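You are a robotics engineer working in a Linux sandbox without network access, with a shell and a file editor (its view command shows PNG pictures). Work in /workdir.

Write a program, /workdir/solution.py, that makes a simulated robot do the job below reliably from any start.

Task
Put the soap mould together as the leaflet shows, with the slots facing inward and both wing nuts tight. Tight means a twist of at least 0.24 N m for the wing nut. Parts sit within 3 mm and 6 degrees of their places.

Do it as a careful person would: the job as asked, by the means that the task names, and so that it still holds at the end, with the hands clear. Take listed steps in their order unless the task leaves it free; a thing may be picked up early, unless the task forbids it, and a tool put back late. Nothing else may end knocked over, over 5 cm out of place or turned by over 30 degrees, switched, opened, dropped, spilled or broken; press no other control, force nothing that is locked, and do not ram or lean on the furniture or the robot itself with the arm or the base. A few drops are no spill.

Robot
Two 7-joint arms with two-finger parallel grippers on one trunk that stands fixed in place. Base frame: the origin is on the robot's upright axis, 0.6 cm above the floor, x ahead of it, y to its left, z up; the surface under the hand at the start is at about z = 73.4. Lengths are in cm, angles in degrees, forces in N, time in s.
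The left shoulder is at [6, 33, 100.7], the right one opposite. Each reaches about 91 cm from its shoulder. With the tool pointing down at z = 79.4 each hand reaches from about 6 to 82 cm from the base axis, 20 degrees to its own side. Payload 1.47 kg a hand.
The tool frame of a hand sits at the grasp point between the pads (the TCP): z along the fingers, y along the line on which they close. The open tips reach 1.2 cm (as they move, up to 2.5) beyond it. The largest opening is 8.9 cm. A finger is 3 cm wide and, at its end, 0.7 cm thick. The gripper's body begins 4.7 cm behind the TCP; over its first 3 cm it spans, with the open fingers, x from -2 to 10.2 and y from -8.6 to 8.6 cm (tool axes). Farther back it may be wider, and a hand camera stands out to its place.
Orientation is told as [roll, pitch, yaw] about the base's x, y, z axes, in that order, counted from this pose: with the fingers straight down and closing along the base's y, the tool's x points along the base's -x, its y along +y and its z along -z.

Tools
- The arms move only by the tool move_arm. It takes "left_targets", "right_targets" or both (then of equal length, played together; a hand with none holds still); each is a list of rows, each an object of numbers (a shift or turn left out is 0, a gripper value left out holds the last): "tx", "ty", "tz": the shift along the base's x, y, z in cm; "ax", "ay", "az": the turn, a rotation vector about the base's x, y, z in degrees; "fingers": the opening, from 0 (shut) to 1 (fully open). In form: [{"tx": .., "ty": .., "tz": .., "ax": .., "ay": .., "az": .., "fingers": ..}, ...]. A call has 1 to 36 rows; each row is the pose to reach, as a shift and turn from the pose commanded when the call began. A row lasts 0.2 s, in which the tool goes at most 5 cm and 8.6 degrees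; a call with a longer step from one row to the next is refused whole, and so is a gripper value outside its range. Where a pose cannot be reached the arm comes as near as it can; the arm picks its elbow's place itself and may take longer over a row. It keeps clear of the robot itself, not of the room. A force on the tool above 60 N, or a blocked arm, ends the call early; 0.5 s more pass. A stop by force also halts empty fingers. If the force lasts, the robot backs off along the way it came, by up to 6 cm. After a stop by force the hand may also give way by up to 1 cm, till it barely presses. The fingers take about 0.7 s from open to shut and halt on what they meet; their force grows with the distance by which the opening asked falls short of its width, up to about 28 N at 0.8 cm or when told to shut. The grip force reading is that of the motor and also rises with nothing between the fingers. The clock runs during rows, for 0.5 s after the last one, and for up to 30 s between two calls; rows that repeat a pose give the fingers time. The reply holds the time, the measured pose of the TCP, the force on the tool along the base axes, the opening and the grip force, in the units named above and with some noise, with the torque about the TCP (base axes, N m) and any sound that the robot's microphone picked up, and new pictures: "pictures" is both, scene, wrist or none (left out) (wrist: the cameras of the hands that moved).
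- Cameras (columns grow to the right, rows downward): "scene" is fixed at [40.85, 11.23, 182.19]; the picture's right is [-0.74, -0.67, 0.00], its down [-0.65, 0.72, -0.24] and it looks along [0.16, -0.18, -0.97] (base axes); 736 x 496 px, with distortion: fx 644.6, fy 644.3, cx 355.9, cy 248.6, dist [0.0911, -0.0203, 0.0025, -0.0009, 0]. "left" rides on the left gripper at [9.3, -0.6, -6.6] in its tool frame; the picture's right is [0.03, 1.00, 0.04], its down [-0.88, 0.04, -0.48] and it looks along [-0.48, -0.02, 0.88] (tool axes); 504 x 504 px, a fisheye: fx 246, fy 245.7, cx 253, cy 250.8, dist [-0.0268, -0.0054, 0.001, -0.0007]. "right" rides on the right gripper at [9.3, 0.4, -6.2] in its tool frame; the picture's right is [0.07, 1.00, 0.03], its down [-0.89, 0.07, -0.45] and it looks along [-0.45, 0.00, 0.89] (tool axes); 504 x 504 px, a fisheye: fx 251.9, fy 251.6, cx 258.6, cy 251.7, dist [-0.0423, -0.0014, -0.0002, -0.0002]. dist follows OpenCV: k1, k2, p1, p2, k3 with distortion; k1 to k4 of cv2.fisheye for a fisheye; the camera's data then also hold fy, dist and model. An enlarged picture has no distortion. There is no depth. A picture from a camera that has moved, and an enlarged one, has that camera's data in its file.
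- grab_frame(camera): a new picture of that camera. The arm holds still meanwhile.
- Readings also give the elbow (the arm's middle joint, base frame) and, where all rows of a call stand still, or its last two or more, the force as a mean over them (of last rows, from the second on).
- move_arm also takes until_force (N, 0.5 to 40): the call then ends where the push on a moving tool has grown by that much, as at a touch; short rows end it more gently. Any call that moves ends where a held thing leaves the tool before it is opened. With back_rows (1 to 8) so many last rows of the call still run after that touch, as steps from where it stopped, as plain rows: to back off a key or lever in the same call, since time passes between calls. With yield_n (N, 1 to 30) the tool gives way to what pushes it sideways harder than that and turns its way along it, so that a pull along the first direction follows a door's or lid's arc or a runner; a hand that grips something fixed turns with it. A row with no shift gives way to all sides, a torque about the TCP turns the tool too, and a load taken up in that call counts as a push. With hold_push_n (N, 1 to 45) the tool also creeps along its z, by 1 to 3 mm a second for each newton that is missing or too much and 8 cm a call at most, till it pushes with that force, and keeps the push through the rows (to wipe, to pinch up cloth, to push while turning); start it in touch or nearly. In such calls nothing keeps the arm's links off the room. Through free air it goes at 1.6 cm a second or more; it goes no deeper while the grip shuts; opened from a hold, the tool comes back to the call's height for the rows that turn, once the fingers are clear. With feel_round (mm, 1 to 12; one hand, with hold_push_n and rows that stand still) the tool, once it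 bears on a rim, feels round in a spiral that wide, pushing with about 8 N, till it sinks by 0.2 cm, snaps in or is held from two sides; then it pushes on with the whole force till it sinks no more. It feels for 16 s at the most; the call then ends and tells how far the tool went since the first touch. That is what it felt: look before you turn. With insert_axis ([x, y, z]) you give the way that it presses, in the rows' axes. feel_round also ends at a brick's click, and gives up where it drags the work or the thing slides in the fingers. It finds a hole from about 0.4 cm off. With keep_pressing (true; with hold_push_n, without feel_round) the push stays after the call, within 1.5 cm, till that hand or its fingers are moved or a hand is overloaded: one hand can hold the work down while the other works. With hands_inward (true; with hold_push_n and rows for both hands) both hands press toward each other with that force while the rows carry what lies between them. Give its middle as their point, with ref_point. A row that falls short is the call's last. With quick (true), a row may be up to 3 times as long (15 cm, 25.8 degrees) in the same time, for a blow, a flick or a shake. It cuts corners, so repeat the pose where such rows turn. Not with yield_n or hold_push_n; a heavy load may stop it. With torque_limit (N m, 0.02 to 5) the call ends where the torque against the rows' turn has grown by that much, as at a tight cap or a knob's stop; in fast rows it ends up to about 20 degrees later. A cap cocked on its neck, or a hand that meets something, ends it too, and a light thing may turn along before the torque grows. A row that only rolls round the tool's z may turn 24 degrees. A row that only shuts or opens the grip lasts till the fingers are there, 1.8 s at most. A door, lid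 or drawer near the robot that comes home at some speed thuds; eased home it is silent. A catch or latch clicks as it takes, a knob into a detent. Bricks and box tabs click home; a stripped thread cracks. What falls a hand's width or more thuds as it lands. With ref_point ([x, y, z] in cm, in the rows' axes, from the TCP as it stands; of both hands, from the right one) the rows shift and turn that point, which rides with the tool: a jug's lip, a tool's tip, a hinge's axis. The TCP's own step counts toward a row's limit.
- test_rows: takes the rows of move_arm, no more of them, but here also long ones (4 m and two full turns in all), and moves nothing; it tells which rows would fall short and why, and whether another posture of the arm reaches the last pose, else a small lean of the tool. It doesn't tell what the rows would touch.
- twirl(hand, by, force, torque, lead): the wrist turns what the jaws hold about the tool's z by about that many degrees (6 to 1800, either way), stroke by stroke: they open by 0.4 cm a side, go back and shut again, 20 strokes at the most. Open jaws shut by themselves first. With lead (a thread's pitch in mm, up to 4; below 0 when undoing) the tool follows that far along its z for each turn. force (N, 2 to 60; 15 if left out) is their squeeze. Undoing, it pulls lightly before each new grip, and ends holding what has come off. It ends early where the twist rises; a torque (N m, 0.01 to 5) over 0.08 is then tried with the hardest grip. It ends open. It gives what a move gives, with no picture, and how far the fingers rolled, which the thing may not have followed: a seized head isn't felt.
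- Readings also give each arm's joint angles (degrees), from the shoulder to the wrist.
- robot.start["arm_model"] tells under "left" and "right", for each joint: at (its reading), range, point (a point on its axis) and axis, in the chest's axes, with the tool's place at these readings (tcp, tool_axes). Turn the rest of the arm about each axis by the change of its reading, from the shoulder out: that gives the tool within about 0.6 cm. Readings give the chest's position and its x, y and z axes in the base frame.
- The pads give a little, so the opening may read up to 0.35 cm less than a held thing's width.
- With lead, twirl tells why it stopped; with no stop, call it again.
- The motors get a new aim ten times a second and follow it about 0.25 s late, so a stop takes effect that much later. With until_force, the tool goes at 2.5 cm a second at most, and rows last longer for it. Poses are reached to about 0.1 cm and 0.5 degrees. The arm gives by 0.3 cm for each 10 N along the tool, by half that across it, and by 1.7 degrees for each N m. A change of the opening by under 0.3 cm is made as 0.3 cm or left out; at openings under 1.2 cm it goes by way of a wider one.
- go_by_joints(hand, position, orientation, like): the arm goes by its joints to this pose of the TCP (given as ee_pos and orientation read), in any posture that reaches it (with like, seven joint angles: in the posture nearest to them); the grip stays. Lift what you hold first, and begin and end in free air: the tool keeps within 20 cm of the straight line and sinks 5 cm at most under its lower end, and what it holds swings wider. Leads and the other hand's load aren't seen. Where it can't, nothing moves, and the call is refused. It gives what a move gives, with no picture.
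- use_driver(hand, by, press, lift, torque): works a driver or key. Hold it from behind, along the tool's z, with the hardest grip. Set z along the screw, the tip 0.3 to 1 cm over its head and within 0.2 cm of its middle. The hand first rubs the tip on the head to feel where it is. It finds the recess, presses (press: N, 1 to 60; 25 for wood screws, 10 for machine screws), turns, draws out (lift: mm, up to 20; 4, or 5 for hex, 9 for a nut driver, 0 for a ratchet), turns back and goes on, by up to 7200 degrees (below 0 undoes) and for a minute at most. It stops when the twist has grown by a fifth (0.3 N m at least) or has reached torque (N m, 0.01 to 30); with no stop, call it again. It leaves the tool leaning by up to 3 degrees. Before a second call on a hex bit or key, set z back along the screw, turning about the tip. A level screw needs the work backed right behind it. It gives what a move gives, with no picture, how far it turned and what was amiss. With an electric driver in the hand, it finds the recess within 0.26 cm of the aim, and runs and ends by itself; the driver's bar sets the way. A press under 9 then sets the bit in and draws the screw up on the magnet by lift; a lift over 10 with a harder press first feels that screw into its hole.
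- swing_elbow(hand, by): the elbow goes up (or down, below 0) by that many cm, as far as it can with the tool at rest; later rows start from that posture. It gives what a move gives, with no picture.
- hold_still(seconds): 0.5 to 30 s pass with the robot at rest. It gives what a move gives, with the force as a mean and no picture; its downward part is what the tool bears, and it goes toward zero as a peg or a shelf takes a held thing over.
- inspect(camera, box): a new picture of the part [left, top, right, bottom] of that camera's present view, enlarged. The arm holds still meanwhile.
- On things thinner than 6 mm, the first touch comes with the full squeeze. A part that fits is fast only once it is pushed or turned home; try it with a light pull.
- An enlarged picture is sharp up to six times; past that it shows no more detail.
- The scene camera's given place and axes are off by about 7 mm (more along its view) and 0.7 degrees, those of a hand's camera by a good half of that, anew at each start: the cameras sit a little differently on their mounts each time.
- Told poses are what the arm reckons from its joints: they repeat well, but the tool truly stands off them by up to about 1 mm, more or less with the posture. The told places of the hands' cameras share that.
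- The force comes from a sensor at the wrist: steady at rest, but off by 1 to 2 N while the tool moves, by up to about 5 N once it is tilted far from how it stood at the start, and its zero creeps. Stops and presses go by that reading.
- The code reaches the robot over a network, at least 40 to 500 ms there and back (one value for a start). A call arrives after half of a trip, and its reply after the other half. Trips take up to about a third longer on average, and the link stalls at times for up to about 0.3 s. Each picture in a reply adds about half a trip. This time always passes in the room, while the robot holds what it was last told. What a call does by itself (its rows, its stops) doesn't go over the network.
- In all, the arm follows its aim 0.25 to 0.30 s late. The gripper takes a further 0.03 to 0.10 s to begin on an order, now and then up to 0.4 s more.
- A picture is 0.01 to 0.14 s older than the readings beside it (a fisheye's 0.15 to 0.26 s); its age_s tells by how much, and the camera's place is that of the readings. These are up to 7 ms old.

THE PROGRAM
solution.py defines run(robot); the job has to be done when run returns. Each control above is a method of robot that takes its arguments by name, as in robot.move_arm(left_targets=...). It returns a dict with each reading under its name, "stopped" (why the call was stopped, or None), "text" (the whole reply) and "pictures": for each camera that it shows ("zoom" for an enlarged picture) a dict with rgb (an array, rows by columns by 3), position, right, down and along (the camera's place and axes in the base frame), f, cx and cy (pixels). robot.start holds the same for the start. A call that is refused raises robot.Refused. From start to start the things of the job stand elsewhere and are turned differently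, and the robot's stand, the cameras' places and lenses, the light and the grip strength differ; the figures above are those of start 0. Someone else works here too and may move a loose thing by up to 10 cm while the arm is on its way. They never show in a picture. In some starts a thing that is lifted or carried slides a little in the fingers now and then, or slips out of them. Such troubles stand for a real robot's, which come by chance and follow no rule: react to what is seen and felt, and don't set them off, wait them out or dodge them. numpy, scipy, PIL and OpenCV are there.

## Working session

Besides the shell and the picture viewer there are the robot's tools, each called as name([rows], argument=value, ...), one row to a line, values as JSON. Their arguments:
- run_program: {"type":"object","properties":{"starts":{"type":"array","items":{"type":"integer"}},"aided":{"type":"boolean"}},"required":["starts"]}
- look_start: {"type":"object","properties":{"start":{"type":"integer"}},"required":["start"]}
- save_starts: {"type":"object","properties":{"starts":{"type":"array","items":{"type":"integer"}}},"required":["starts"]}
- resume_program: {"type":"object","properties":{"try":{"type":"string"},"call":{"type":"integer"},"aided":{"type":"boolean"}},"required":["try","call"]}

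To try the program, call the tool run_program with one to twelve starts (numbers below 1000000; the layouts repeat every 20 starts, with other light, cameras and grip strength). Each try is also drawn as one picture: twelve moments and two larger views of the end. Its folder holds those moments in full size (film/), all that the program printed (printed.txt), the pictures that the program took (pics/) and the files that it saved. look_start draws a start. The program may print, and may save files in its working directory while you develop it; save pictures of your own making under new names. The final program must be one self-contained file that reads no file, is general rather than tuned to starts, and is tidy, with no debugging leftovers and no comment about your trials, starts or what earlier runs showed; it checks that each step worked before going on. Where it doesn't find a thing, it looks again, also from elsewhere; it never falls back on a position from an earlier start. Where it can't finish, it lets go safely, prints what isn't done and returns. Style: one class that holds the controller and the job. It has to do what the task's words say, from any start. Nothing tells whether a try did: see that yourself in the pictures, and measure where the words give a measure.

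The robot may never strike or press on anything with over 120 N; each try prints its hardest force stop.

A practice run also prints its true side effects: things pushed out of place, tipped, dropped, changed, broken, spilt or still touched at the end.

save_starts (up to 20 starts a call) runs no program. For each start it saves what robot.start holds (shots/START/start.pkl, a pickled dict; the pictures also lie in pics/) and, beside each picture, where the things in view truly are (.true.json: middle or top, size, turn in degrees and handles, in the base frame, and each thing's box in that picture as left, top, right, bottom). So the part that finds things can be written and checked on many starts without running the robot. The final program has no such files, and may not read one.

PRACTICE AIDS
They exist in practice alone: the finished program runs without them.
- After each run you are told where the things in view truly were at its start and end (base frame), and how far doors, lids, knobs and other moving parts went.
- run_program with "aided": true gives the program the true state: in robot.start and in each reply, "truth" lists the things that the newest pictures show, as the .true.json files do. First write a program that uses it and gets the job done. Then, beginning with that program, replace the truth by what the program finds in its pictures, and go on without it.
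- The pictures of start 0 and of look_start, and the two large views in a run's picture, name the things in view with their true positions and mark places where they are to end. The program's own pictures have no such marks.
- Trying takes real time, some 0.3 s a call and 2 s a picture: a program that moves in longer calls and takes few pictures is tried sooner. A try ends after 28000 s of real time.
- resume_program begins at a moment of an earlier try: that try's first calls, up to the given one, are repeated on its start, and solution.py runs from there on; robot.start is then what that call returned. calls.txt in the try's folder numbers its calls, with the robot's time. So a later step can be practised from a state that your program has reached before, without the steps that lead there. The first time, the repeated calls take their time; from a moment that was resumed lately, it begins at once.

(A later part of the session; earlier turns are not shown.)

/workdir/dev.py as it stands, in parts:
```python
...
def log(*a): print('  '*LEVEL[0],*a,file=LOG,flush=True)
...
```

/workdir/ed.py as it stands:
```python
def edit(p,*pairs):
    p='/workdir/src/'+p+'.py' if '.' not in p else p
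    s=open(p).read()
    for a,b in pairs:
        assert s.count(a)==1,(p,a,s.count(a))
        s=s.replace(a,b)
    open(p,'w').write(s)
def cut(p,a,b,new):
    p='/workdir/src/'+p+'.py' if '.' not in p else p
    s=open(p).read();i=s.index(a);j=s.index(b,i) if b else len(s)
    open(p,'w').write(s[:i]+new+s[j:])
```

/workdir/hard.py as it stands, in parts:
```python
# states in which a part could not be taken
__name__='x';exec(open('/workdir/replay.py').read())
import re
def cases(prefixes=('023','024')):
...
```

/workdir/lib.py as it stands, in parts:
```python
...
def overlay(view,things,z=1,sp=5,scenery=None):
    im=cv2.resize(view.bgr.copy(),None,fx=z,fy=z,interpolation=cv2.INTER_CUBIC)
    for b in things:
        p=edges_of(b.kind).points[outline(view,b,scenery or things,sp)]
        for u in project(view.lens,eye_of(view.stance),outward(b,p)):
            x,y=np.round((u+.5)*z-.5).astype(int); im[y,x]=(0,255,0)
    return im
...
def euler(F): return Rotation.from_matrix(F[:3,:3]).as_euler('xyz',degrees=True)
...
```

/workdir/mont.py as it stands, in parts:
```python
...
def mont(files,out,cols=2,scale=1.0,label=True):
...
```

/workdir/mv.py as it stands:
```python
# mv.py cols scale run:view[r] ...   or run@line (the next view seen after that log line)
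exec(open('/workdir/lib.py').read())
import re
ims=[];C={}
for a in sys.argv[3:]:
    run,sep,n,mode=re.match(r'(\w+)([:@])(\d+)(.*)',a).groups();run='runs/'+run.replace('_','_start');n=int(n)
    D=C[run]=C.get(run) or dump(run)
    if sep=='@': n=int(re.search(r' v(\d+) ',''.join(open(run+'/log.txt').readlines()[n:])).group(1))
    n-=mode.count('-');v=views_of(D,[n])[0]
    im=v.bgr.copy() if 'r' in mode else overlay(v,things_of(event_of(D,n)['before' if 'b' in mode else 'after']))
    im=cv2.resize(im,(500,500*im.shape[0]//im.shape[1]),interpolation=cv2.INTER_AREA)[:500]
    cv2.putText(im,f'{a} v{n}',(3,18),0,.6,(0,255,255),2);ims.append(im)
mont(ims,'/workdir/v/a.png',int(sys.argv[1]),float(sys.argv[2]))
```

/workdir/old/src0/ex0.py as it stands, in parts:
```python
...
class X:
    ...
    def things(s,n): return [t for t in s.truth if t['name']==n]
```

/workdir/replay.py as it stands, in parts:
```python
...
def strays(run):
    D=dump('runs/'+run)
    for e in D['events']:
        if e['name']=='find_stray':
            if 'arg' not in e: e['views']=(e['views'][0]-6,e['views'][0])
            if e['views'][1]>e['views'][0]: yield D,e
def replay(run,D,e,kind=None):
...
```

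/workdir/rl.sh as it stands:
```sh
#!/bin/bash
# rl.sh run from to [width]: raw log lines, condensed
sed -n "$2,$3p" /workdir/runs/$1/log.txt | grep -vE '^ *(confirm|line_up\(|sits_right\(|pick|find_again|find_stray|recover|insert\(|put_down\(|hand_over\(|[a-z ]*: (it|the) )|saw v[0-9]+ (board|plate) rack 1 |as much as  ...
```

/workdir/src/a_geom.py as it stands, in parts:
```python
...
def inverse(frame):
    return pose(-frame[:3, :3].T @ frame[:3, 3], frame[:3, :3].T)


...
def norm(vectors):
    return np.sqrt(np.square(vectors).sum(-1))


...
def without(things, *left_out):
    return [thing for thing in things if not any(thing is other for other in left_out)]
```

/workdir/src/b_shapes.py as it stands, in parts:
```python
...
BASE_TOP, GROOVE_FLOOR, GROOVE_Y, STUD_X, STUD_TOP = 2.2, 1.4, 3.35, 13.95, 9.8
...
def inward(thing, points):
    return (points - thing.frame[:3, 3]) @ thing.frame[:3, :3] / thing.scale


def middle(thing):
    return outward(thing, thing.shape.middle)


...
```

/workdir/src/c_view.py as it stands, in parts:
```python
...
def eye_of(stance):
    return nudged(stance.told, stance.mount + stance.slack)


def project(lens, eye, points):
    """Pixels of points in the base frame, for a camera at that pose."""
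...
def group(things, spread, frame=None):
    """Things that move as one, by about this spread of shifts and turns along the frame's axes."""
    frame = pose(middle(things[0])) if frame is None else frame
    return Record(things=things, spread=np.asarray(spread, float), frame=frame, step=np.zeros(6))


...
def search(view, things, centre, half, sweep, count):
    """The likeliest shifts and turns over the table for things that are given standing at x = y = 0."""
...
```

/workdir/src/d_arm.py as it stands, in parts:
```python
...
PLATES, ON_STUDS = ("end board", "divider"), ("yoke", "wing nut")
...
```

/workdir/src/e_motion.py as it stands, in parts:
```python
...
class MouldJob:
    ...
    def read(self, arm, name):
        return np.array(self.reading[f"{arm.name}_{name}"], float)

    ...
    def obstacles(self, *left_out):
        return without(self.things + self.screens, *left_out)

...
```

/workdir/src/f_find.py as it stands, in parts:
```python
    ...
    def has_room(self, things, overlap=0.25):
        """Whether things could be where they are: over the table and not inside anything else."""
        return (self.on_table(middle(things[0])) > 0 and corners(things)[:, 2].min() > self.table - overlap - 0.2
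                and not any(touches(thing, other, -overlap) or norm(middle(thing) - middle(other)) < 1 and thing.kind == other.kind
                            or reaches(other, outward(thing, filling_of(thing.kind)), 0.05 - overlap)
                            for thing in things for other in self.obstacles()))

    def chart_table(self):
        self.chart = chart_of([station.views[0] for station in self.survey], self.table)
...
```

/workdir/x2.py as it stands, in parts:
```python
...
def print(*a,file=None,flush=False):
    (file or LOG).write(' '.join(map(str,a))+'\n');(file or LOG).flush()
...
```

```bash
cd /workdir && cat src/e_motion.py
```

```text
# ---------------------------------------------------------------- the job

TABLE_GUESS, SURVEY_HEIGHT, WATCH_HEIGHT = 73.4, 34.0, 28.0
HOVER, RETREAT, CARRY_HEIGHT = 4.0, 10.0, 12.0
SURE, LIKELY, CERTAIN = 0.35, 0.42, 0.52

# How far things may be off, as shifts along and turns about three axes.
UNPLACED = (1, 1, 0.7, 1, 1, 3)
RESTING = (1, 1, 0.08, 0.5, 0.5, 8)
STEADY = (0.3, 0.3, 0.05, 0.15, 0.15, 1)
SLOTTED = (0.08, 0.08, 0.03, 0.7, 0.7, 0.7)
RACKED = (0.5, 0.08, 0.03, 0.7, 0.3, 0.7)
PROPPED = (1, 1, 1, 12, 12, 12)
SEATED = (0.2, 0.2, 0.4, 3, 3, 5)
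SPINNING = (0.05, 0.05, 0.1, 1, 1, 15)
FIXED = (0.001,) * 6
FELT = (1, 1, 0.005, 0.3, 0.3, 3)
GRIPPED = (0.5, 0.1, 0.5, 0.7, 8, 0.7)
PARKED_JOINTS = [-18, -33, 0, 129, 0, 84, 0]
SURVEY_SPOTS = ((42, 42), (72, 42), (72, 14), (42, 14))
ROUND_THE_BASE = ((32, -125, 12), (17, -45, -12), (30, 40, -25), (17, 125, 8), (17, 0, 5))
VIEWPOINTS = ((125, 12), (0, -5), (-125, 12), (-70, 5), (70, 5), (160, 25))

# A nut is turned by the flats of its wings, with the fingertips so high over its foot. Twists are in N m.
FORK_HEIGHT, FORK_OPENING, CLEAR_OF_WINGS, PITCH = 1.5, 1.0, 4.8, 0.1
SEATED_TWIST, FINAL_TWIST, HALF_TURN = 0.08, 0.38, 179.9

# A step that went wrong but can be tried again.
Mishap = InterruptedError


def expect(condition, trouble):
    if not condition:
        raise Mishap(trouble)


class MouldJob:
    """Drives the two arms and builds the mould."""

    def __init__(self, robot):
        self.robot, self.reading = robot, robot.start
        self.left, self.right = self.arms = [self.describe_arm("left", 1), self.describe_arm("right", -1)]
        self.table, self.scale = TABLE_GUESS, 1.0
        self.things, self.screens, self.survey = [], [], []
        self.base, self.tight = None, 0

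    # ------------------------------------------------------------ moving

    def describe_arm(self, name, side):
        arm = Record(name=name, side=side, mount=np.zeros(6), blue=np.zeros(2), load=None, parked=False, trust=3)
        picture = self.reading["pictures"][name]
        arm.shoulder = np.add(self.reading["chest position"], self.reading["arm_model"][name]["point"][0])
        arm.aim, arm.lens = self.tool(arm), make_lens(picture)
        arm.camera = inverse(arm.aim) @ camera_pose(picture)
        return arm

    def read(self, arm, name):
        return np.array(self.reading[f"{arm.name}_{name}"], float)

    def other(self, arm):
        return self.right if arm is self.left else self.left

    def nearest_first(self, point):
        return sorted(self.arms, key=lambda arm: norm(arm.shoulder[:2] - point[:2]))

    def opening(self, arm):
        return float(self.read(arm, "opening"))

    def tool(self, arm):
        """The measured pose of an arm's TCP."""
        rotation = Rotation.from_euler("xyz", self.read(arm, "orientation"), degrees=True).as_matrix()
        return pose(self.read(arm, "ee_pos"), rotation @ DOWN)

    def note(self, reply):
        self.reading = {**self.reading, **reply}
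        for arm in self.arms:
            if arm.load:
                arm.load.frame = self.tool(arm) @ arm.grip
        return reply

    def play(self, arm, tools, opening=None, **options):
        """Moves through the poses and tells whether the arm got to the last one.

        Rows count from the commanded pose, which is tracked in arm.aim and kept true by the readings.
        """
        arm.parked = False
        while tools:
            rows = rows_for(arm.aim, tools)
            if opening is not None:
                rows[0]["fingers"] = float(np.clip(opening / FULL_OPENING, 0, 1))
            reply = self.note(self.robot.move_arm(**{f"{arm.name}_targets": rows}, **options))
            way, tools = tools[:len(rows)], tools[len(rows):]
            distance, degrees = gap(way[-1], self.tool(arm))
            arrived = not reply["stopped"] and distance < 0.8 and degrees < 3
            arm.aim, arm.trust = (way[-1], arm.trust) if arrived else (self.tool(arm), 1)
            self.check_grip(arm, way)
            if not arrived:
                return False
        if norm(self.read(arm, "force")) < 5:
            arm.trust = min(arm.trust + 1, 8)
            arm.aim = between(arm.aim, self.tool(arm), 1 / arm.trust)
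        return True

    def check_grip(self, arm, way):
        """Notices a part that has twisted or slipped out; the arm stops about three rows of its way after that."""
        part = arm.load
        if part and self.opening(arm) < max(0.45 * arm.width, arm.width - 0.5):
            tool = self.settle(arm)
            arm.width = self.opening(arm)
            if arm.width < 0.13:
                row = np.argmin([gap(tool, each)[0] for each in way])
                arm.load, part.frame = None, way[max(0, row - 3)] @ arm.grip
            raise Mishap("it twisted in the fingers" if arm.load else "it slipped out of the fingers")

    def slide(self, arm, end, step=2.0, opening=None, **options):
        """Moves along a straight line, and waits for the arm to settle."""
        return self.play(arm, line(arm.aim, end, step) + [end], opening, **options)

    def roll(self, arm, degrees, step=22.5, **options):
        """Turns the tool about its own z, clockwise as seen from the wrist."""
        turns = np.linspace(0, degrees, int(np.ceil(abs(degrees) / step)) + 1)[1:]
        return self.play(arm, [arm.aim @ pose(rotation=turn(Z, each)) for each in turns], **options)

    def settle(self, arm):
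        """Waits till the arm stands still, and returns the pose of its TCP."""
        for _ in range(4):
            before = self.tool(arm)
            self.note(self.robot.hold_still(seconds=0.5))
            distance, degrees = gap(before, self.tool(arm))
            if distance < 0.03 and degrees < 0.16:
                break
        return self.tool(arm)

    def set_fingers(self, arm, opening):
        self.play(arm, [arm.aim], opening)
        return self.opening(arm)

    def obstacles(self, *left_out):
        return without(self.things + self.screens, *left_out)

    def body(self, arm):
        return limbs(arm.shoulder, self.tool(arm), self.opening(arm))

    def movers(self, tool, opening, load):
        return gripper(tool, opening) + ([moved(load, tool @ load.frame)] if load else [])

    def blocked(self, arm, tool, opening, obstacles, margin, load=None):
        """Whether the arm at this pose, or a thing in its hand given in the tool's axes, would touch anything."""
        links = posture(arm.shoulder, tool).links
        if links[:, 2].min() < self.table + LINK_RADIUS + 1 or any(reaches(o, links, LINK_RADIUS + 1) for o in obstacles):
            return True
        for mover, extra in zip(self.movers(tool, opening, load), (0, 0, 0.4, 0.8, 0)):
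            if corners([mover])[:, 2].min() < self.table + min(margin, 0.3) + extra - 0.1:
                return True
            if any(touches(mover, other, margin + extra) for other in obstacles):
                return True
        return False

    def on_table(self, point):
        """How far inside the table's edge a point lies."""
        return cv2.pointPolygonTest(self.chart.edge, point[:2].tolist(), True)

    def exposure(self, tools):
        """How much of a way leads over the open mould or along the table's edge, where parts shouldn't be carried."""
        places = np.array([tool[:3, 3] for tool in tools])
        over_mould = (np.abs(inward(self.base, places)[:, :2]) < (END_X + 1, GROOVE_Y + 1)).all(1)
        return over_mould.sum() + 2 * sum(self.on_table(place) < 6 for place in places)

    def route(self, arm, start, end, opening, obstacles, load=None):
        """Poses of a free way between two tool poses, or None: one list up and over all the parts, and one down."""
        bows = sorted((0, -8, -18, 8, 18), key=lambda bow: self.exposure(arc(start, end, 0, bow * X)) if load else 0)
        lowest = max(tool[2, 3] + max(0, self.table + CARRY_HEIGHT - corners(self.movers(tool, opening, load))[:, 2].min())
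                     for tool in (start, end))
        for rise, bow, laps in product((0, 2, 5, 9, 14, 20), bows, (0, 1, -1)):
            level = lowest + rise
            first, last = (drawn_in(arm.shoulder, shifted(tool, (level - tool[2, 3]) * Z)) for tool in (start, end))
            over = [drawn_in(arm.shoulder, tool) for tool in arc(first, last, laps, bow * X)]
            stands = [posture(arm.shoulder, tool) for tool in [first] + over]
            rolls = np.array([stand.roll for stand in stands])
            if (np.abs(np.diff(rolls)).max() > 30 or np.abs(rolls).max() > max(ROLL_RANGE, abs(rolls[0]) + 1)
                    or not all(22 < stand.stretch and 12 < stand.flex < 150 for stand in stands)):
                continue
            stretches = ((line(start, first, 1.5)[1:], -0.2), (over[2:-3], 1.8), (line(end, last, 1.5)[:-1], 0.4))
            probes = [(tool, margin) for tools, margin in stretches for tool in tools]
            order = np.argsort(np.arange(len(probes)) * 0.618 % 1)
            if not any(self.blocked(arm, probes[k][0], opening, obstacles, probes[k][1], load) for k in order):
                return line(start, first, 3.0) + over, line(last, end, 0.5)
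        return None

    def held(self, arm):
        """What the arm holds, in the tool's axes."""
        return moved(arm.load, arm.grip) if arm.load else None

    def go(self, arm, end, opening=None):
        """Goes to a pose by a free way and tells whether it got there."""
        self.park(self.other(arm))
        return self.travel(arm, end, opening)

    def travel(self, arm, end, opening=None):
        widest = max(self.opening(arm), opening or 0)
        way = self.route(arm, arm.aim, end, widest, self.obstacles(arm.load) + self.body(self.other(arm)), self.held(arm))
        if way is None:
            return False
        over, down = way
        arrived = self.play(arm, over + over[-1:], opening)
        if "blocked" in (self.reading["stopped"] or ""):
            raise RuntimeError(f"the {arm.name} arm has met something on its way")
        self.raise_elbow(arm)
        return arrived and (gap(over[-1], end)[0] < 0.01 or self.play(arm, down, until_force=8))

    def raise_elbow(self, arm):
        if abs(self.read(arm, "joint angles")[2]) > 12:
            with suppress(self.robot.Refused):
                self.note(self.robot.swing_elbow(hand=arm.name, by=30))

    def parking(self, arm):
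        """A tool pose out of the other arm's way, from which the camera watches the mould once that is found."""
        if self.base is None:
            spot = (34, 42 * arm.side, self.table + SURVEY_HEIGHT)
            return pointing(spot, heading(spot - arm.shoulder) + 180)
        for y in range(50, 30, -3):
            spot = (32, y * arm.side, self.table + WATCH_HEIGHT)
            ahead = unit((middle(self.base) - spot) * [1, 1, 0])
            tool = pointing(spot, heading(ahead), 35 * np.cross(ahead, Z))
            if not self.blocked(arm, tool, FULL_OPENING, self.screens, 2.5):
                break
        return tool

    def park(self, arm):
        if not arm.parked:
            arm.parked = self.travel(arm, self.parking(arm), None if arm.load else FULL_OPENING)

    def unfold(self, arm):
        """Parks the arm with its elbow straight up, the posture that all planning counts on."""
        end = self.parking(arm)
        self.slide(arm, shifted(arm.aim, (end[2, 3] + 2 - arm.aim[2, 3]) * Z), opening=FULL_OPENING)
        for _ in range(2):
            try:
                self.note(self.robot.go_by_joints(hand=arm.name, position=end[:3, 3].tolist(), like=PARKED_JOINTS,
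                                                  orientation=[0, 0, float(yaw_and_lean(end)[0])]))
                arm.aim, arm.trust, arm.parked = self.tool(arm), 1, True
                return
            except self.robot.Refused:
                self.park(arm)

    # ------------------------------------------------------------ looking

    def look(self, arm, *patches):
        """Views from where the arm stands: one enlarged on each set of points, or the whole picture for None."""
        tool = self.settle(arm)
        blinds = self.body(arm)[:3] + self.body(self.other(arm)) * (not self.other(arm).parked)
        stance, views = make_stance(tool @ arm.camera, arm, blinds), []
        for points in patches:
            if points is None:
                picture = self.note(self.robot.grab_frame(camera=arm.name))["pictures"][arm.name]
            else:
                box = box_round(arm.lens, eye_of(stance), points)
                picture = self.note(self.robot.inspect(camera=arm.name, box=box))["pictures"]["zoom"]
            stance.told = camera_pose(picture)
            views.append(make_view(picture, stance))
        return views

    def overlook(self, arm, spot, height, roll, tilt=0.0):
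        """A tool pose so high over the table, with the camera facing a spot; roll 0 has the camera outermost."""
        spot = np.r_[spot[:2], self.table]
        yaw = heading(spot - arm.shoulder) + 180 + roll
        ahead = turn(Z, yaw) @ X
        tool = pointing((0, 0, height), yaw, tilt * np.cross(ahead, Z))
        eye = carry(tool, arm.camera[:3, 3])
        return drawn_in(arm.shoulder, shifted(tool, spot - eye * [1, 1, 0] - ahead * eye[2] * np.tan(np.radians(max(0, 10 + tilt)))))

    def square(self, spot, half):
        return np.array([(spot[0] + dx, spot[1] + dy, self.table) for dx, dy in product(both(half), repeat=2)])

    def look_over_table(self, roll, tilt):
        """Adds views of the whole table to the survey, and notes the table's colour for each camera."""
        for arm in self.arms:
            for x, y in SURVEY_SPOTS:
                spot = (x, y * arm.side)
                if self.go(arm, self.overlook(arm, spot, SURVEY_HEIGHT - 2, roll * arm.side, tilt), FULL_OPENING):
                    self.survey.append(Record(spot=spot, arm=arm, views=self.look(arm, None, self.square(spot, 18))))
            maps = [from_above(station.views[0], np.arange(32, 72), np.arange(-50, 50), self.table)
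                    for station in self.survey if station.arm is arm]
            if not maps:
                raise RuntimeError(f"the {arm.name} hand cannot look over the table")
            arm.blue[:] = np.percentile(np.vstack([blueness(tones[shown]) for tones, shown in maps]), 65, axis=0)
        self.chart_table()
```

```bash
cd /workdir && grep -n "saw v[0-9]* base" runs/027_start42/log.txt | sed -E 's/ +/ /g' | awk '{print}' | python3 -c "
import sys,re
for l in sys.stdin:
    m=re.search(r'moved \[(.*?)\] \[(.*?)\]',l)
    d=[float(x) for x in m.group(1).split()];r=[float(x) for x in m.group(2).split()]
    if max(map(abs,d))>.4 or abs(r[2])>2: print(l.strip()[:120])
" | head; echo; ./rl.sh 027_start42 222 256 150; echo; ./rl.sh 027_start42 1128 1156 170
```

```text
516: saw v280 base 8 0.59/1 moved [ 0.43 0.31 -0.03] [ 0.1 0.1 -1.3] TRUE [-0.05 -0.02 0.07]
584: saw v328 base 8 0.51/3 moved [0.16 0.48 0.02] [ 0.2 0.2 -1.1] TRUE [-0.14 0.01 0.02]
593: saw v336 base 8 0.57/1 moved [-0.51 0.09 -0. ] [ 0.1 0.1 -0.7] TRUE [-0.06 -0.01 0.04]
643: saw v368 base 8 0.50/3 moved [-0.64 0.24 0. ] [ 0.1 0.1 -1. ] TRUE [-0.09 -0.05 0.03]
723: saw v420 base 8 0.56/1 moved [-0.42 -0.08 -0.01] [ 0.2 0.1 -0.1] TRUE [-0.05 0.02 0.04]
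748: saw v440 base 8 0.50/3 moved [-0.64 0.22 -0.02] [ 0.1 0.1 -0.8] TRUE [-0.09 0.05 0.05]
798: saw v472 base 8 0.44/3 moved [-1.03 -0.18 0.02] [ 0.1 0. -2.5] TRUE [-0.11 0.04 0.01]
826: saw v488 base 8 0.54/3 moved [-0.53 0.11 -0.02] [ 0.6 -0. -3.7] TRUE [-0.05 0.06 0.06]
841: saw v500 base 8 0.54/3 moved [-0.25 -0.3 -0. ] [ 0.7 -0.1 -4.3] TRUE [-0.01 0.03 0.04]
851: saw v508 base 8 0.52/4 moved [-0.56 -0.73 -0.02] [ 0.6 -0. -6.4] TRUE [-0.06 0.12 0.06]

DROP divider 22 26
MISHAP it slipped out of the fingers
saw v120 base 6 .50/3 moved [.04 .04 -.09] [-.1 -. .1] TRUE [.03 . .12]
saw v120 divider 1 .67/36 moved [-.04 -2.92 -6.31] [-5.4 -86.6 -152.6] TRUE [-.07 -.04 -.05]
choose -> [divider<[48.01 21.59 79.5][58.9 -5.2 -89.8]> plan(right w0 pt[-. . 6.] at<[42.85 22.04 84.56][6. 29.9 -176.8]> to<[43.37 21.85 83.28][. -29
saw v122 divider 1 .69/1 moved [.07 .04 .] [-. -.4 -.] TRUE [-.09 . -.09]
set_fingers -> .28 
saw v125 base 6 .61/1 moved [-.05 -.02 -.04] [-.1 .1 -.1] TRUE [.02 .05 .08]
saw v126 divider 1 .68/2 moved [-.02 -.07 -.01] [-.5 .1 .1] TRUE [-.09 .01 -.]
saw v129 base 6 .62/1 moved [.01 -.02 -.05] [-.1 .1 -.] TRUE [. .03 .09]
saw v130 divider 1 .69/2 moved [.03 -.01 .01] [.1 -. .] TRUE [-.08 . .02]
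play short <[43.86 21.81 83.13][-.1 -28.5 -2.2]> at <[43.74 21.86 83.45][.2 -28.4 -2.]> [-.7 -.8 -.1] [45. 41.2 22.4 88.1 -53.6 52. -83.3]
lower -> .115 entry 4.79 short -.20 F [-.7 -.8 -.1] off [.05 .04] [-.36 .14 -.19]
set_fingers -> 1.08 
saw v132 base 7 .61/1 moved [.03 -.14 -.09] [. .2 -.] TRUE [-.04 -.01 .12]
seated? [v131 v132 v133] .72 [-.49 .01 .04] [-.1 .2 -.] TRUE [-.6 . .16]
seated? [v131 v132 v133] .51 [-.34 . .] [-.9 .3 -.2] TRUE [-.6 . .16]
sits_right -> False 
set_fingers -> 0 

saw v677 wing nut 1 .71/1 moved [.04 .06 -.01] [-.2 .3 .1] TRUE [-.02 .05 -.05]
set_fingers -> 2.08 
play short <[52.19 -21.66 76.97][. -9.9 -120.]> at <[52.23 -21.69 77.24][. -10. -120.2]> [.6 -.2 -.3] [-15.1 28. 32.9 118.6 -29.4 49. -22.5]
lower -> .0739 entry .00 short -.20 F [.6 -.2 -.3] off [-.02 .04] [.03 -.08 .2]
set_fingers -> 3.8 
choose -> [wing nut<[51.15 -21.52 74.99][90. . 59.8]> plan(right w0 pt[. -. 1.7] at<[52.97 -22.58 77.3][. -40. 149.8]> to<[53. -22.27 76.85][. 40. 120.]> seat None cost 3
NOT SEEN v679 wing nut 1 .21/3 moved [. . .] [. . .] TRUE [-.03 .03 .01]
MISHAP it is not where it was
saw v685 wing nut 1 .74/16 moved [-.02 -.01 -.08] [. .2 -.] TRUE [.04 . .03]
choose -> [wing nut<[51.08 -21.5 74.97][90. . 60.]> plan(right w0 pt[-. -. 1.7] at<[52.9 -22.55 77.3][. -40. 150.]> to<[52.99 -22.26 76.85][. 40. 120.]> seat None cost 3.
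NOT SEEN v687 wing nut 1 .21/3 moved [. . .] [. . .] TRUE [.04 . .01]
MISHAP it is not where it was
```

```bash
cd /workdir && ./rl.sh 027_start51 88 100 170; grep -n "saw v[0-9]* base" runs/027_start51/log.txt | sed -E 's/ +/ /g' | cut -c1-40 | tr '\n' ';' ; ./rl.sh 027_start45 536 552 170
```

```text
set_fingers -> 1.17 
DROP board 38 39
MISHAP it slipped out of the fingers
saw v64 base 2 .54/1 moved [.03 .02 -.1] [.1 -.1 -.2] TRUE [-.03 .02 .11]
56: saw v43 base 1 0.54/1 moved [ 0. -0.;69: saw v48 base 1 0.71/1 moved [ 0.01 0;71: saw v52 base 1 0.78/1 moved [-0.02 -;78: saw v55 base 2 0.70/1 moved [ 0.04 -;99: saw v64 base 2 0.54/1 moved [ 0.03 0;136: saw v83 base 3 0.60/1 moved [-0.02 ;141: saw v86 base 4 0.61/1 moved [ 0.02 ;185: saw v102 base 4 0.62/1 moved [-0.03;190: saw v105 base 5 0.53/1 moved [ 0.04;222: saw v119 base 5 0.70/1 moved [-0.01;227: saw v122 base 6 0.63/1 moved [-0.04;248: saw v131 base 6 0.70/1 moved [ 0.02;269: saw v142 base 6 0.64/1 moved [ 0.03;276: saw v145 base 7 0.69/1 moved [ 0.04;296: saw v154 base 7 0.44/4 moved [-0.01;335: saw v175 base 7 0.46/3 moved [ 0.01;340: saw v178 base 8 0.42/3 moved [ 0. -;360: saw v187 base 8 0.51/3 moved [ 0.1 ;373: saw v211 base 8 0.49/4 moved [-0.04;377: saw v217 base 8 0.57/1 moved [-0.05;382: saw v223 base 8 0.53/1 moved [ 0.03;386: saw v229 base 8 0.60/1 moved [-0.01;459: saw v249 base 8 0.54/1 moved [-0.01;476: saw v260 base 8 0.47/3 moved [-0.01;481: saw v263 base 9 0.46/3 moved [ 0.01;513: saw v274 base 9 0.53/1 moved [ 0.09;555: saw v289 base 10 0.54/1 moved [-0.1;562: saw v292 base 11 0.44/3 moved [ 0.0;set_fingers -> 4.6 
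saw v250 base 11 .49/2 moved [.02 -.04 -.11] [-.1 .1 -.2] TRUE [-.03 .02 .05]
seated? [v249 v250 v251] .64 [-. . .] [-1.2 .2 .5] TRUE [-.01 -.05 -.04]
seated? [v249 v250 v251] .64 [-. . .] [-1.3 .2 .4] TRUE [-.01 -.05 -.04]
sits_right -> True 
place(wing nut) t=1891 call=913
choose -> [wing nut<[45.64 -1.17 78.85][4.2 -73.4 -163.2]> plan(right wNone pt[-1.19 -. 2.05] at<[48.85 .07 80.3][1.2 . -159.3]>)] 
NOT SEEN v253 wing nut 1 .15/2 moved [. . .] [. . .] TRUE [2.1 .81 .25]
MISHAP it is not where it was
```

```bash
cd /workdir && python3 mv.py 4 0.8 027_42:132r 027_42:135r 027_42:679 027_42:280 027_51:154r 027_45:253 027_45:259 027_43:91; ./rl.sh 027_start42 257 275 150; ./rl.sh 027_start51 286 298 150
```

```text
play short <[43.86 21.81 83.33][-.1 -28.5 -2.2]> at <[43.83 21.91 85.58][.5 -28.6 -2.2]> [.5 -.7 .8] [44.6 39.3 23.1 87.9 -52.3 53.3 -84.7]
saw v135 base 7 .61/1 moved [-. .02 -.06] [-. .1 .1] TRUE [-.02 -.01 .09]
seated? [v134 v135 v136] .65 [-.52 -.02 .01] [.4 .3 -.2] TRUE [-.58 . .13]
seated? [v134 v135 v136] .24 [-.25 -.04 -.01] [.8 .8 -.4] TRUE [-.58 . .13]
sits_right -> False 
saw v142 base 6 .66/1 moved [.01 -.01 -.07] [-.1 -. .1] TRUE [-.02 -.02 .11]
saw v142 divider 1 .73/9 moved [.1 .51 .11] [-.2 -1. .1] TRUE [-.07 -.06 .02]
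place(divider) t=934 call=477
choose -> [divider<[63.08 40.98 74.79][.1 -.1 105.2]> plan(left w0 pt[-. . 6.] at<[63.09 40.97 82.18][-.1 . -164.8]> to<[45.4 27.27 83.71][-. .1 178.1
saw v144 plate rack 2 .58/1 moved [-.04 .01 -.01] [.1 . .] TRUE [.01 .03 .02]
set_fingers -> .27 
DROP divider 18 18
MISHAP it slipped out of the fingers
saw v154 base 7 .44/4 moved [-.01 .01 -.06] [. -. .1] TRUE [-.03 .03 .07]
saw v154 divider 1 .59/39 moved [1.51 -.86 -1.65] [29.3 -163.9 -48.] TRUE [.31 .11 .08]
```

View /workdir/v/a.png

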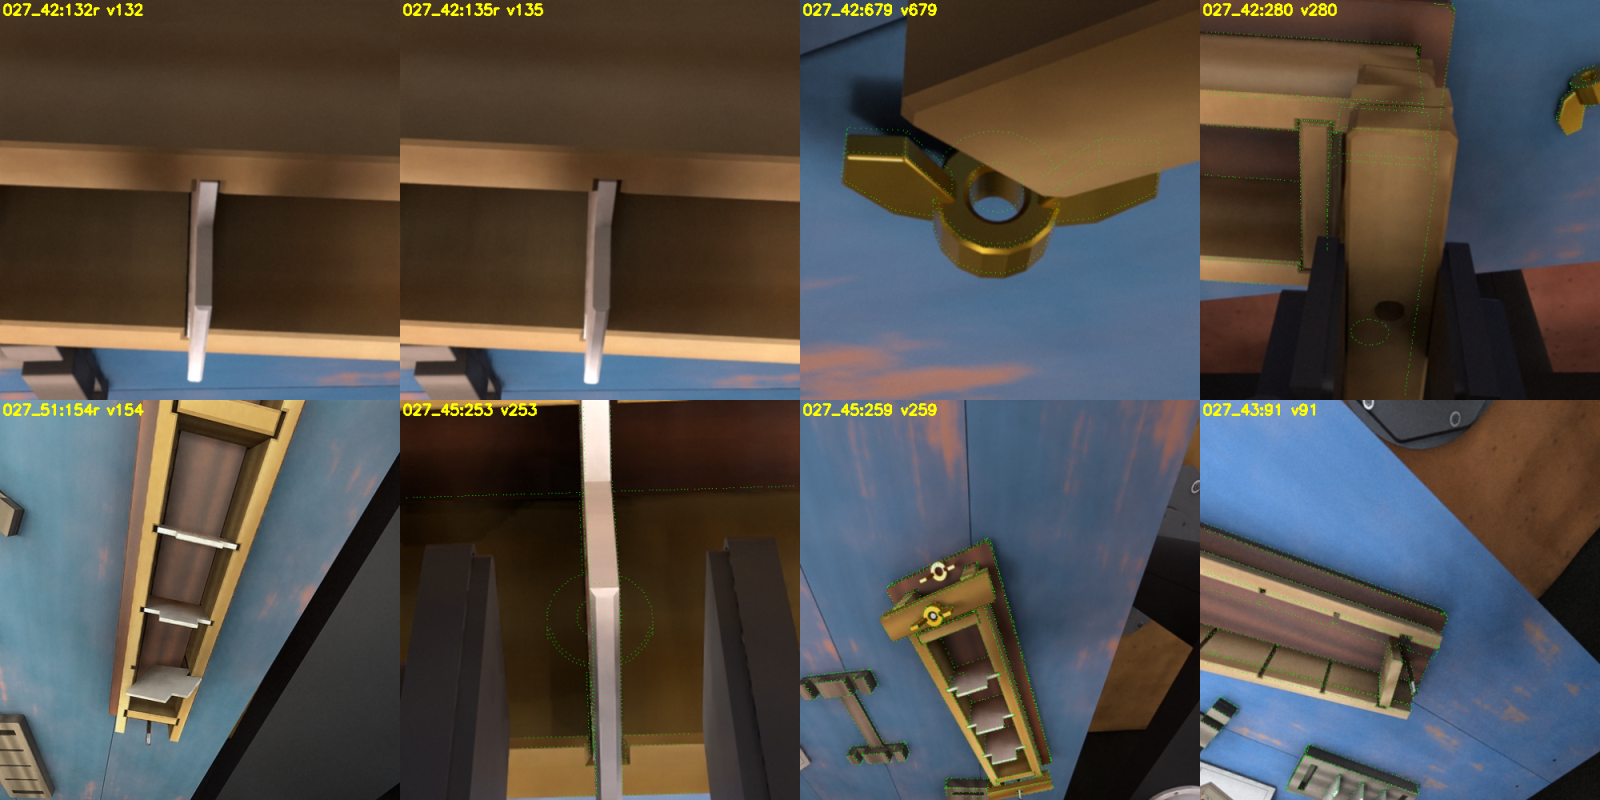

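```bash
cd /workdir && grep -n -A22 "def plan_drag\|def drag" old/src_023/g_work.py | cut -c1-170 | head -60; grep -c "drag" runs/02[2-3]*/log.txt | grep -v ":0"; LIST=1 OMP_NUM_THREADS=1 timeout 500 python3 hard.py 023 024 026 027
```

```text
142:    def plan_drag(self, part):
143-        """The shortest way to draw a part out of a tight place to where it can be taken, or None."""
144-        axis = max(part.frame[:3, :2].T, key=lambda axis: norm(axis[:2]))
145-        with self.missing([part]):
146-            for distance, yaw in product((3, 6, 10, 15, 22), range(0, 360, 30)):
147-                shift = distance * turn(Z, heading(axis) + yaw) @ X
148-                way = [moved(part, frame) for frame in line(part.frame, shifted(part.frame, shift), 1.0)]
149-                if self.on_table(middle(way[-1])) > 7 and all(self.has_room([each], 0.4) for each in way[1:]):
150-                    plan = self.plan_press(part, shift)
151-                    if plan and all(any(planner(end) for planner in self.planners()) for end in way[-2:]):
152-                        return plan
153-        return None
154-
155-    def plan_press(self, part, shift):
156-        """An arm and a pose with which the shut fingers can bear on a part all along a shift, or None."""
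157-        lead = ((corners([part]) - middle(part)) @ unit(shift)).max() * unit(shift)
158-        leans = [np.zeros(3)] + [turn(Z, heading(shift) + yaw) @ (20 * X) for yaw in range(0, 360, 90)]
159-        for lean, share, yaw, arm in product(leans, (0.2, 0.6), range(0, 360, 45), self.nearest_first(middle(part))):
160-            column = middle(part) + share * lead + np.arange(8, -8, -0.1)[:, None] * Z
161-            for top in column[depth(part.shape, inward(part, column)) > -0.4][:1]:
162-                tool = pointing(top, heading(shift) + yaw, lean) @ pose(-tip_of(0) * Z)
163-                tools = [shifted(tool, HOVER * Z), tool] + line(tool, shifted(tool, shift), 1.5)
164-                if (abs(tool[2, 0]) < 0.1 and self.reachable(arm, tools[0], tools[-1]) < 2
--
262:    def drag(self, part, plan):
263-        """Presses the shut fingers on a part and draws it over the table."""
264-        arm = plan.arm
265-        expect(self.go(arm, shifted(plan.tool, HOVER * Z), 0), "the hand did not get to it")
266-        touched = not self.slide(arm, shifted(plan.tool, -0.8 * Z), 0.22, until_force=3)
267-        if touched:
268-            self.play(arm, [arm.aim] * 3 + line(arm.aim, shifted(arm.aim, plan.shift), 0.8), hold_push_n=6)
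269-            arm.aim, arm.trust, part.frame = self.tool(arm), 1, shifted(part.frame, plan.shift)
270-        self.slide(arm, shifted(arm.aim, HOVER * Z), 1.0)
271-        self.find_again(part)
272-
273-    def set_aside(self, arm):
274-        """Lowers what the hand holds, however it sits there, onto the bare table and lets go of it."""
275-        while arm.load:
276-            with suppress(Mishap):
277-                height = arm.aim[2, 3] - corners([arm.load] + self.body(arm))[:, 2].min()
278-                for spot, spin in product(self.free_spots(arm.load, 12), (0, 60, -60, 120, -120, 180)):
279-                    tool = pose(spot + (height + 6) * Z, turn(Z, spin) @ arm.aim[:3, :3])
280-                    if self.reachable(arm, tool) < 1 and self.go(arm, tool):
281-                        break
282-                self.slide(arm, shifted(arm.aim, (self.table + height - 1 - arm.aim[2, 3]) * Z), 0.25, until_force=4)
283-                self.let_go(arm, 2.5, 8 * Z)
284-
runs/023_start14/log.txt:8
runs/023_start5/log.txt:2
023_start13 207 yoke [85.  -8.6  1.2] [-0. -0. 55.] ('right', 'w2.4 o3.3 c3.08 lean 21', array([-1. , -0.1, -0.2]), array([-0.1,  4. ,  2.5])) 2s
023_start14 295 wing nut [ 85.2 -23.    0.7] [-86.  16. 164.] ('right', 'w2.1 o4.1 c1.67 lean 26', array([0. , 0.1, 1. ]), array([-0.3, -0.4,  1.1])) 2s
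024_start0 148 end board [65.3  1.8  0.5] [-57. -90. 137.] ('right', 'w5.0 o7.0 c1.51 lean 1', array([ 0.,  0., -1.]), array([0.3, 2. , 2.5])) 2s
024_start0 369 divider [54.4 -1.   7.4] [-48. -89.  92.] ('right', 'w6.2 o8.2 c1.36 lean 0', array([-0., -1.,  0.]), array([ 0. , -0. ,  3.6])) 2s
024_start1 87 board [58.9 -4.9  2.8] [ 91.  -0. -85.] ('right', 'w5.9 o7.9 c2.41 lean 17', array([-0.1,  0.3,  1. ]), array([-5.7,  0.7,  2.6])) 2s
024_start1 87 board [52.4 -2.   5.1] [  0.   0. -75.] ('right', 'w1.2 o2.8 c0.00 lean 0', array([-0.,  1., -0.]), array([-0. , -0. ,  4.7])) 0s
024_start10 669 wing nut [56.4 -0.   3.2] [ -1.  -1. 170.] ('right', 'w1.1 o2.0 c7.54 lean 73', array([-0.8,  0.1, -0.6]), array([-1.6, -0. ,  1.9])) 31s
024_start16 155 end board [49.1 -7.2  1.6] [  71.   72. -171.] ('right', 'w5.1 o7.1 c1.76 lean 1', array([-0.2, -0.2, -1. ]), array([-0.6, -2.9,  2.7])) 2s
024_start7 550 wing nut [ 41.3 -24.9   2.1] [177. -18.  36.] None 45s
027_start41 145 end board [ 53.7 -11.4   2.7] [ -23.  -88. -145.] None 49s
027_start43 309 divider [49.3 14.8  3.8] [  90.  -60. -166.] None 43s
027_start45 618 wing nut [45.1 17.3  5.9] [-96. -66. 115.] None 67s
027_start46 162 end board [47.2  3.4  2.5] [ -2. -86.  -3.] None 53s
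027_start52 554 divider [ 78.9 -54.4   0.1] [-90.  90. 174.] None 5s
```

```bash
cd /workdir && grep -n -A5 "^ *drag(" runs/023_start14/log.txt runs/023_start5/log.txt | sed -E 's/ +/ /g; s/runs.023_start//; s/.log.txt//' | grep -E "drag|saw|short" | cut -c1-170 | head -14
cat > t9.py <<'E'
exec(open('/workdir/hard.py').read())
ims=[]
for name,n,j,p in cases(['024','026','027']):
    q=inward(j.base,middle(p))
    if abs(q[0])<17 and abs(q[1])<6:
        L=open(f'/workdir/runs/{name}/log.txt').read().split('\n')
        v=next(int(re.search(r' v(\d+) ',l).group(1)) for l in L[n::-1] if re.search(r'saw v\d+ '+p.kind,l))
        print(name,n,p.kind,q.round(1),euler(inverse(j.base.frame)@p.frame).round(),v)
E
timeout 100 python3 t9.py
```

```text
14:255: drag(wing nut<[ 85.9 -22.13 74.58][ 90. -0. -14.1]>, drag(right <[ 84.47 -22.87 77.86][ 20. 0. -104.1]> [-5.82 1.46 0. ])) t=778 call=426 cpu=106
14-257- play short <[ 84.47 -22.87 77.06][ 20. 0. -104.1]> at <[ 84.54 -22.9 77.52][ 20.2 0.2 -104.2]> [-1. 0. 1.7] [ 4.1 73.5 13.6 39.2 -25.7 50.8 -56.5]
14-258- play short <[ 78.72 -21.44 77.52][ 20.2 0.2 -104.2]> at <[ 79.59 -21.7 76.21][ 20.7 0.2 -104.2]> [ 2.4 -0.6 4.8] [ 2.7 58.4 11.5 69.4 -29.5 36.4 -47.3]
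14:264: drag(wing nut<[ 85.8 -22.09 74.48][ 88.2 -21.2 -15.3]>, drag(right <[ 84.37 -22.8 77.89][ 20. 0. -105.3]> [-5.79 1.58 0. ])) t=836 call=445 cpu=129
14-266- play short <[ 84.37 -22.8 77.09][ 20. 0. -105.3]> at <[ 84.45 -22.85 77.56][ 19.9 0.1 -105.3]> [-0.8 0.4 1.4] [ 6.2 73.3 8.5 38.8 -20.2 50.9 -56.9]
14-267- play short <[ 78.66 -21.27 77.56][ 19.9 0.1 -105.3]> at <[ 79.59 -21.49 76.2 ][ 20.6 0.1 -105.3]> [ 2.3 -0.7 5.8] [ 6.2 58.2 6.5 69.1 -23.7 36. -48.8]
14:273: drag(wing nut<[ 85.7 -22.03 74.53][ 89.8 -17.3 -15.1]>, drag(right <[ 84.27 -22.75 77.81][ 20. 0. -105.1]> [-5.79 1.56 0. ])) t=910 call=466 cpu=154
14-275- play short <[ 84.27 -22.75 77.01][ 20. 0. -105.1]> at <[ 84.29 -22.78 77.52][ 20. -0.3 -105.2]> [-0.7 0.7 1.1] [ 7.2 72.5 5.7 40.1 -17.7 50.3 -57.5]
14-276- play short <[ 78.5 -21.22 77.52][ 20. -0.3 -105.2]> at <[ 79.39 -21.47 76.2 ][ 20.5 -0.1 -105.4]> [ 2.4 -0.6 5.2] [ 8. 57.7 3.9 69.9 -20.7 35.4 -49.9]
14:282: drag(wing nut<[ 85.64 -22.03 74.49][-87.4 17.3 164.5]>, drag(right <[ 84.19 -22.73 77.82][ 20. 0. -105.5]> [-5.78 1.6 0. ])) t=986 call=487 cpu=179
14-284- play short <[ 84.19 -22.73 77.02][ 20. 0. -105.5]> at <[ 84.2 -22.74 77.53][ 19.9 -0.1 -105.4]> [-1. 0.8 1.4] [ 7.7 71.9 4.3 41.3 -15.9 49.6 -57.7]
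14-285- play short <[ 78.42 -21.14 77.53][ 19.9 -0.1 -105.4]> at <[ 79.19 -21.34 76.19][ 20.5 0.1 -105.5]> [ 1.8 -0.1 5.1] [ 9. 57.2 2.4 70.7 -18.9 34.9 -50.6]
5:191: drag(divider<[54.34 42.36 75.98][-15.1 -88. 15.8]>, drag(left <[51.76 41.89 79.02][ 0. 0. -29.3]> [ 5.23 -2.94 0. ])) t=631 call=336 cpu=114
5-193- play short <[51.76 41.89 78.22][ 0. 0. -29.3]> at <[51.8 41.86 78.64][ 0.1 -0.1 -29.2]> [0.1 0.4 1. ] [ 7.4 17.3 -18.2 129.3 9.4 34.4 133. ]
024_start0 369 divider [ 5.  -0.2  7.5] [-49. -89.  18.] 186
024_start1 87 board [ 2.4 -1.3  5.3] [  -0.    0. -178.] 51
024_start10 669 wing nut [-15.9   0.5   3.3] [-0. -1. 59.] 316
024_start7 550 wing nut [-15.7  -1.1   2.2] [178. -18. -52.] 270
027_start41 145 end board [-7.3 -0.4  2.8] [-21. -88. 110.] 78
027_start43 309 divider [ 7.8 -0.1  3.9] [ 90. -60.  89.] 158
027_start45 618 wing nut [11.8 -2.7  6.1] [-96. -66.   4.] 317
027_start46 162 end board [ 8.3 -0.1  2.8] [ -2. -86. -90.] 87
```

```bash
cd /workdir && sed -n '/^def search_in_space/,/^def [a-z_]*(/p' src/c_view.py | head -60; sed -n '/^def solidity/,/^def [a-z_]*(/p' src/c_view.py; grep -n "^def " src/c_view.py | cut -c1-110; cat lib.py | cut -c1-200 | head -40
```

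```text
def search_in_space(views, tilted, known, centre, half):
    """Copies of a thing at the shifts, turns and heights where edges that no known thing explains fit it best.

    The thing is given in many tilts, each touching the table at x = y = 0. The likeliest copies come first.
    """
    xs, ys, rim, size = search_grid(centre, half, 1.1 * tilted[0].shape.radius)
    table, sketches = corners(tilted[:1])[:, 2].min(), [sketch(view, known) for view in views]
    space = np.zeros((12, 50, len(xs), len(ys)), np.int16)
    for level in range(27):
        fresh = [edge_maps(view, xs, ys, table + level / 2) * (1 - 1.3 * edge_maps(drawn, xs, ys, table + level / 2)).clip(0.2)
                 for view, drawn in zip(views, sketches)]
        space[:, level] = 100 * standing_out(np.mean(fresh, axis=0))
    found = []
    for thing in tilted:
        edges = top_edges(thing, [thing], 0.8)
        worth, edges = len(edges) ** 0.3, edges[:50]
        levels = np.round(2 * (edges[:, 2] - table)).astype(int).clip(0, 33).tolist()
        for yaw in np.arange(0, 360, min(12.0, np.degrees(0.6 / norm(edges[:, :2]).max()))):
            total = np.zeros((9, size, size), np.int16)
            for level, (way, i, j) in zip(levels, stamp(edges, yaw)):
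                total += space[way, level:level + 17:2, rim + i:rim + i + size, rim + j:rim + j + size]
            lift, i, j = np.unravel_index(total.argmax(), total.shape)
            frame = pose((xs[i + rim], ys[j + rim], lift), turn(Z, yaw)) @ thing.frame
            found.append((worth * total[lift, i, j] / len(edges), moved(thing, frame)))
    return [thing for _, thing in sorted(found, key=lambda each: -each[0])]


def blueness(tones):
def solidity(views, things, scenery):
    """The share of the things' bodies in place of which the views show no table."""
    points = np.vstack([outward(thing, filling_of(thing.kind)) for thing in things])
    seen = np.concatenate([~is_table(view, tones[shown]) for view in views
                           for tones, shown in [tones_at(view, points, without(scenery, *things))]])
    return seen.sum() / max(1, len(seen))


def face_slots(views, board, scenery):
8:def camera_pose(picture):
13:def make_lens(picture):
19:def make_stance(told, rig, blinds):
24:def make_view(picture, stance):
29:def stances_of(views):
33:def eye_of(stance):
37:def project(lens, eye, points):
49:def shows(lens, pixels):
54:def box_round(lens, eye, points):
64:def sample(image, pixels):
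69:def facing(thing, eye):
77:def outline(view, thing, scenery, spacing=6.0):
91:def parallax(view, thing, frame):
97:def make_match(view, thing, scenery, doubt):
127:def residuals(match, eye):
139:def support_of(matches):
148:def leverage(frame, places, gradients):
154:def group(things, spread, frame=None):
160:def fit(views, groups, scenery, doubt, cameras=(), rescale=False):
201:def from_above(view, xs, ys, height):
208:def edge_maps(view, xs, ys, height):
219:def standing_out(maps):
223:def sketch(view, things):
233:def top_edges(thing, things, steepest):
243:def stamp(edges, yaw):
249:def search_grid(centre, half, radius):
256:def search(view, things, centre, half, sweep, count):
275:def search_in_space(views, tilted, known, centre, half):
302:def blueness(tones):
306:def is_table(view, tones):
311:def tones_at(view, points, scenery):
321:def solidity(views, things, scenery):
329:def face_slots(views, board, scenery):
342:def morphed(mask, operation, size):
346:def biggest_patch(mask):
354:def chart_of(views, table):
373:def leaflet_on(chart, table):
381:def wall_beside(chart, table):
388:def side_of(outline, way, length):
import pickle,sys,time,json,glob,os
for f in ('a_geom','b_shapes','c_view','d_arm'): exec(compile(open(f'/workdir/src/{f}.py').read(),f'/workdir/src/{f}.py','exec'))
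from mont import mont
np.set_printoptions(precision=3,suppress=True,linewidth=170)
def unpack(L,mounts):
    st={};out=[]
    for d in L:
        if d['sid'] not in st: st[d['sid']]=make_stance(d['told'],Record(mount=mounts[d['hand']],blue=BLUE[d['hand']]),[make_thing(k,f) for k,f in d['blinds']])
        bgr=cv2.imdecode(d['png'],1); v=Record(lens=Record(**d['lens']),stance=st[d['sid']],bgr=bgr,hand=d['hand'])
        v.tones=np.log(cv2.GaussianBlur(bgr[...,::-1].astype(np.float32),(0,0),0.7)+25); out.append(v)
    return out
def overlay(view,things,z=1,sp=5,scenery=None):
    im=cv2.resize(view.bgr.copy(),None,fx=z,fy=z,interpolation=cv2.INTER_CUBIC)
    for b in things:
        p=edges_of(b.kind).points[outline(view,b,scenery or things,sp)]
        for u in project(view.lens,eye_of(view.stance),outward(b,p)):
            x,y=np.round((u+.5)*z-.5).astype(int); im[y,x]=(0,255,0)
    return im
exec(compile(''.join(open(f).read() for f in sorted(glob.glob('/workdir/src/[e-y]_*.py'))),'cls','exec'))
def truth(s):
    T=[]
    for f in sum([glob.glob(f'/workdir/shots/{s%20+k}/pics/*.true.json') for k in (0,20,40,60,80)],[]):
        for t in json.load(open(f))['things']:
            if not any(t['name']==u['name'] and t['centre']==u['centre'] for u in T): T.append(t)
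    return T
def load(run):
    D=pickle.load(open(run+'/data.pkl','rb'));M=dict(left=np.zeros(6),right=np.zeros(6))
    return [Record(spot=s,views=unpack(L,M)) for s,L in D['survey']],unpack(D['cal'],M),M
def euler(F): return Rotation.from_matrix(F[:3,:3]).as_euler('xyz',degrees=True)
def things_of(snap):
    out=[]
    for k,F,s,seat in snap:
        t=make_thing(k,F,s);t.seat=seat;out.append(t)
    return out
def dump(run):
    run=run if '/' in str(run) else sorted(glob.glob(f'/workdir/runs/{run}*'))[-1]
    D=pickle.load(open(run+'/dump.pkl','rb'))
    if 'blue' in D: BLUE.update(D['blue']);return D
    for k,h in enumerate(('left','right')):
        M=[from_above(v,np.arange(32,72),np.arange(-50,50),73.4) for v in views_of(D,range(8*k,8*k+8,2))]
```

```bash
cd /workdir && cat > t10.py <<'E'
__name__='x';exec(open('/workdir/replay.py').read())
ims=[]
for a in sys.argv[1:]:
    run,n=a.split(':');run=run.replace('_','_start');n=int(n)
    D,e=next((D,e) for D,e in strays(run) if e['views'][0]<=n<e['views'][1])
    j,part,V,S=replay(run,D,e)
    T={tuple(t['centre']):t for k in range(*e['views']) for t in D['views'][k].get('truth') or [] if t['name'][-4:]==part.kind[-4:] and (part.kind!='end board' or 'end' in t['name'])}
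    print('  spot',e['spot'].round(1),[(c,t.get('tilt')) for c,t in T.items()])
    if S:
        v=V[-1];im=overlay(v,[S[0].things[0]],2,3,without(j.things,part)+[S[0].things[0]]);u=(2*project(v.lens,eye_of(v.stance),middle(S[0].things[0])[None])[0]).astype(int).clip(200,im.shape[0]-200)
        ims.append(im[u[1]-200:u[1]+200,u[0]-200:u[0]+200])
mont(ims,'/workdir/v/a.png',4,1)
E
python3 - <<'E'
exec(open('/workdir/ed.py').read())
edit('f_find',('''        """Whether things could be where they are: over the table and not inside anything else."""
        return (''','''        """Whether things could be where they are: over the table and not inside anything else, unless on a stud."""
        threaded = things[0].kind in ON_STUDS and norm(np.abs(inward(self.base, middle(things[0]))[:2]) - (STUD_X, 0)) < 0.5
        return ('''),
('''                            for thing in things for other in self.obstacles()))

    def chart''','''                            for thing in things for other in self.obstacles(*[self.base] * int(threaded))))

    def chart'''))
E
OMP_NUM_THREADS=1 timeout 550 python3 t10.py 027_41:537 027_42:181 027_46:293 027_51:187 027_49:191 027_57:146 027_52:61 027_45:234
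```

```text
027_start41 (532, 538) yoke True [0.78 0.78 0.77 0.77] [ 54.6 -18.   81.2] [ -0.  -2. -78.] (array([-0.1,  0. , -0. ]), 0) 3s
  spot [48.6  8.9 74.1] [((54.5, -18.0, 81.2), 0), ((48.6, 8.9, 81.2), 0)]Traceback (most recent call last):
  File "/workdir/t10.py", line 6, in <module>
    j,part,V,S=replay(run,D,e)
               ~~~~~~^^^^^^^^^
  File "<string>", line 26, in replay
IndexError: list index out of range
```

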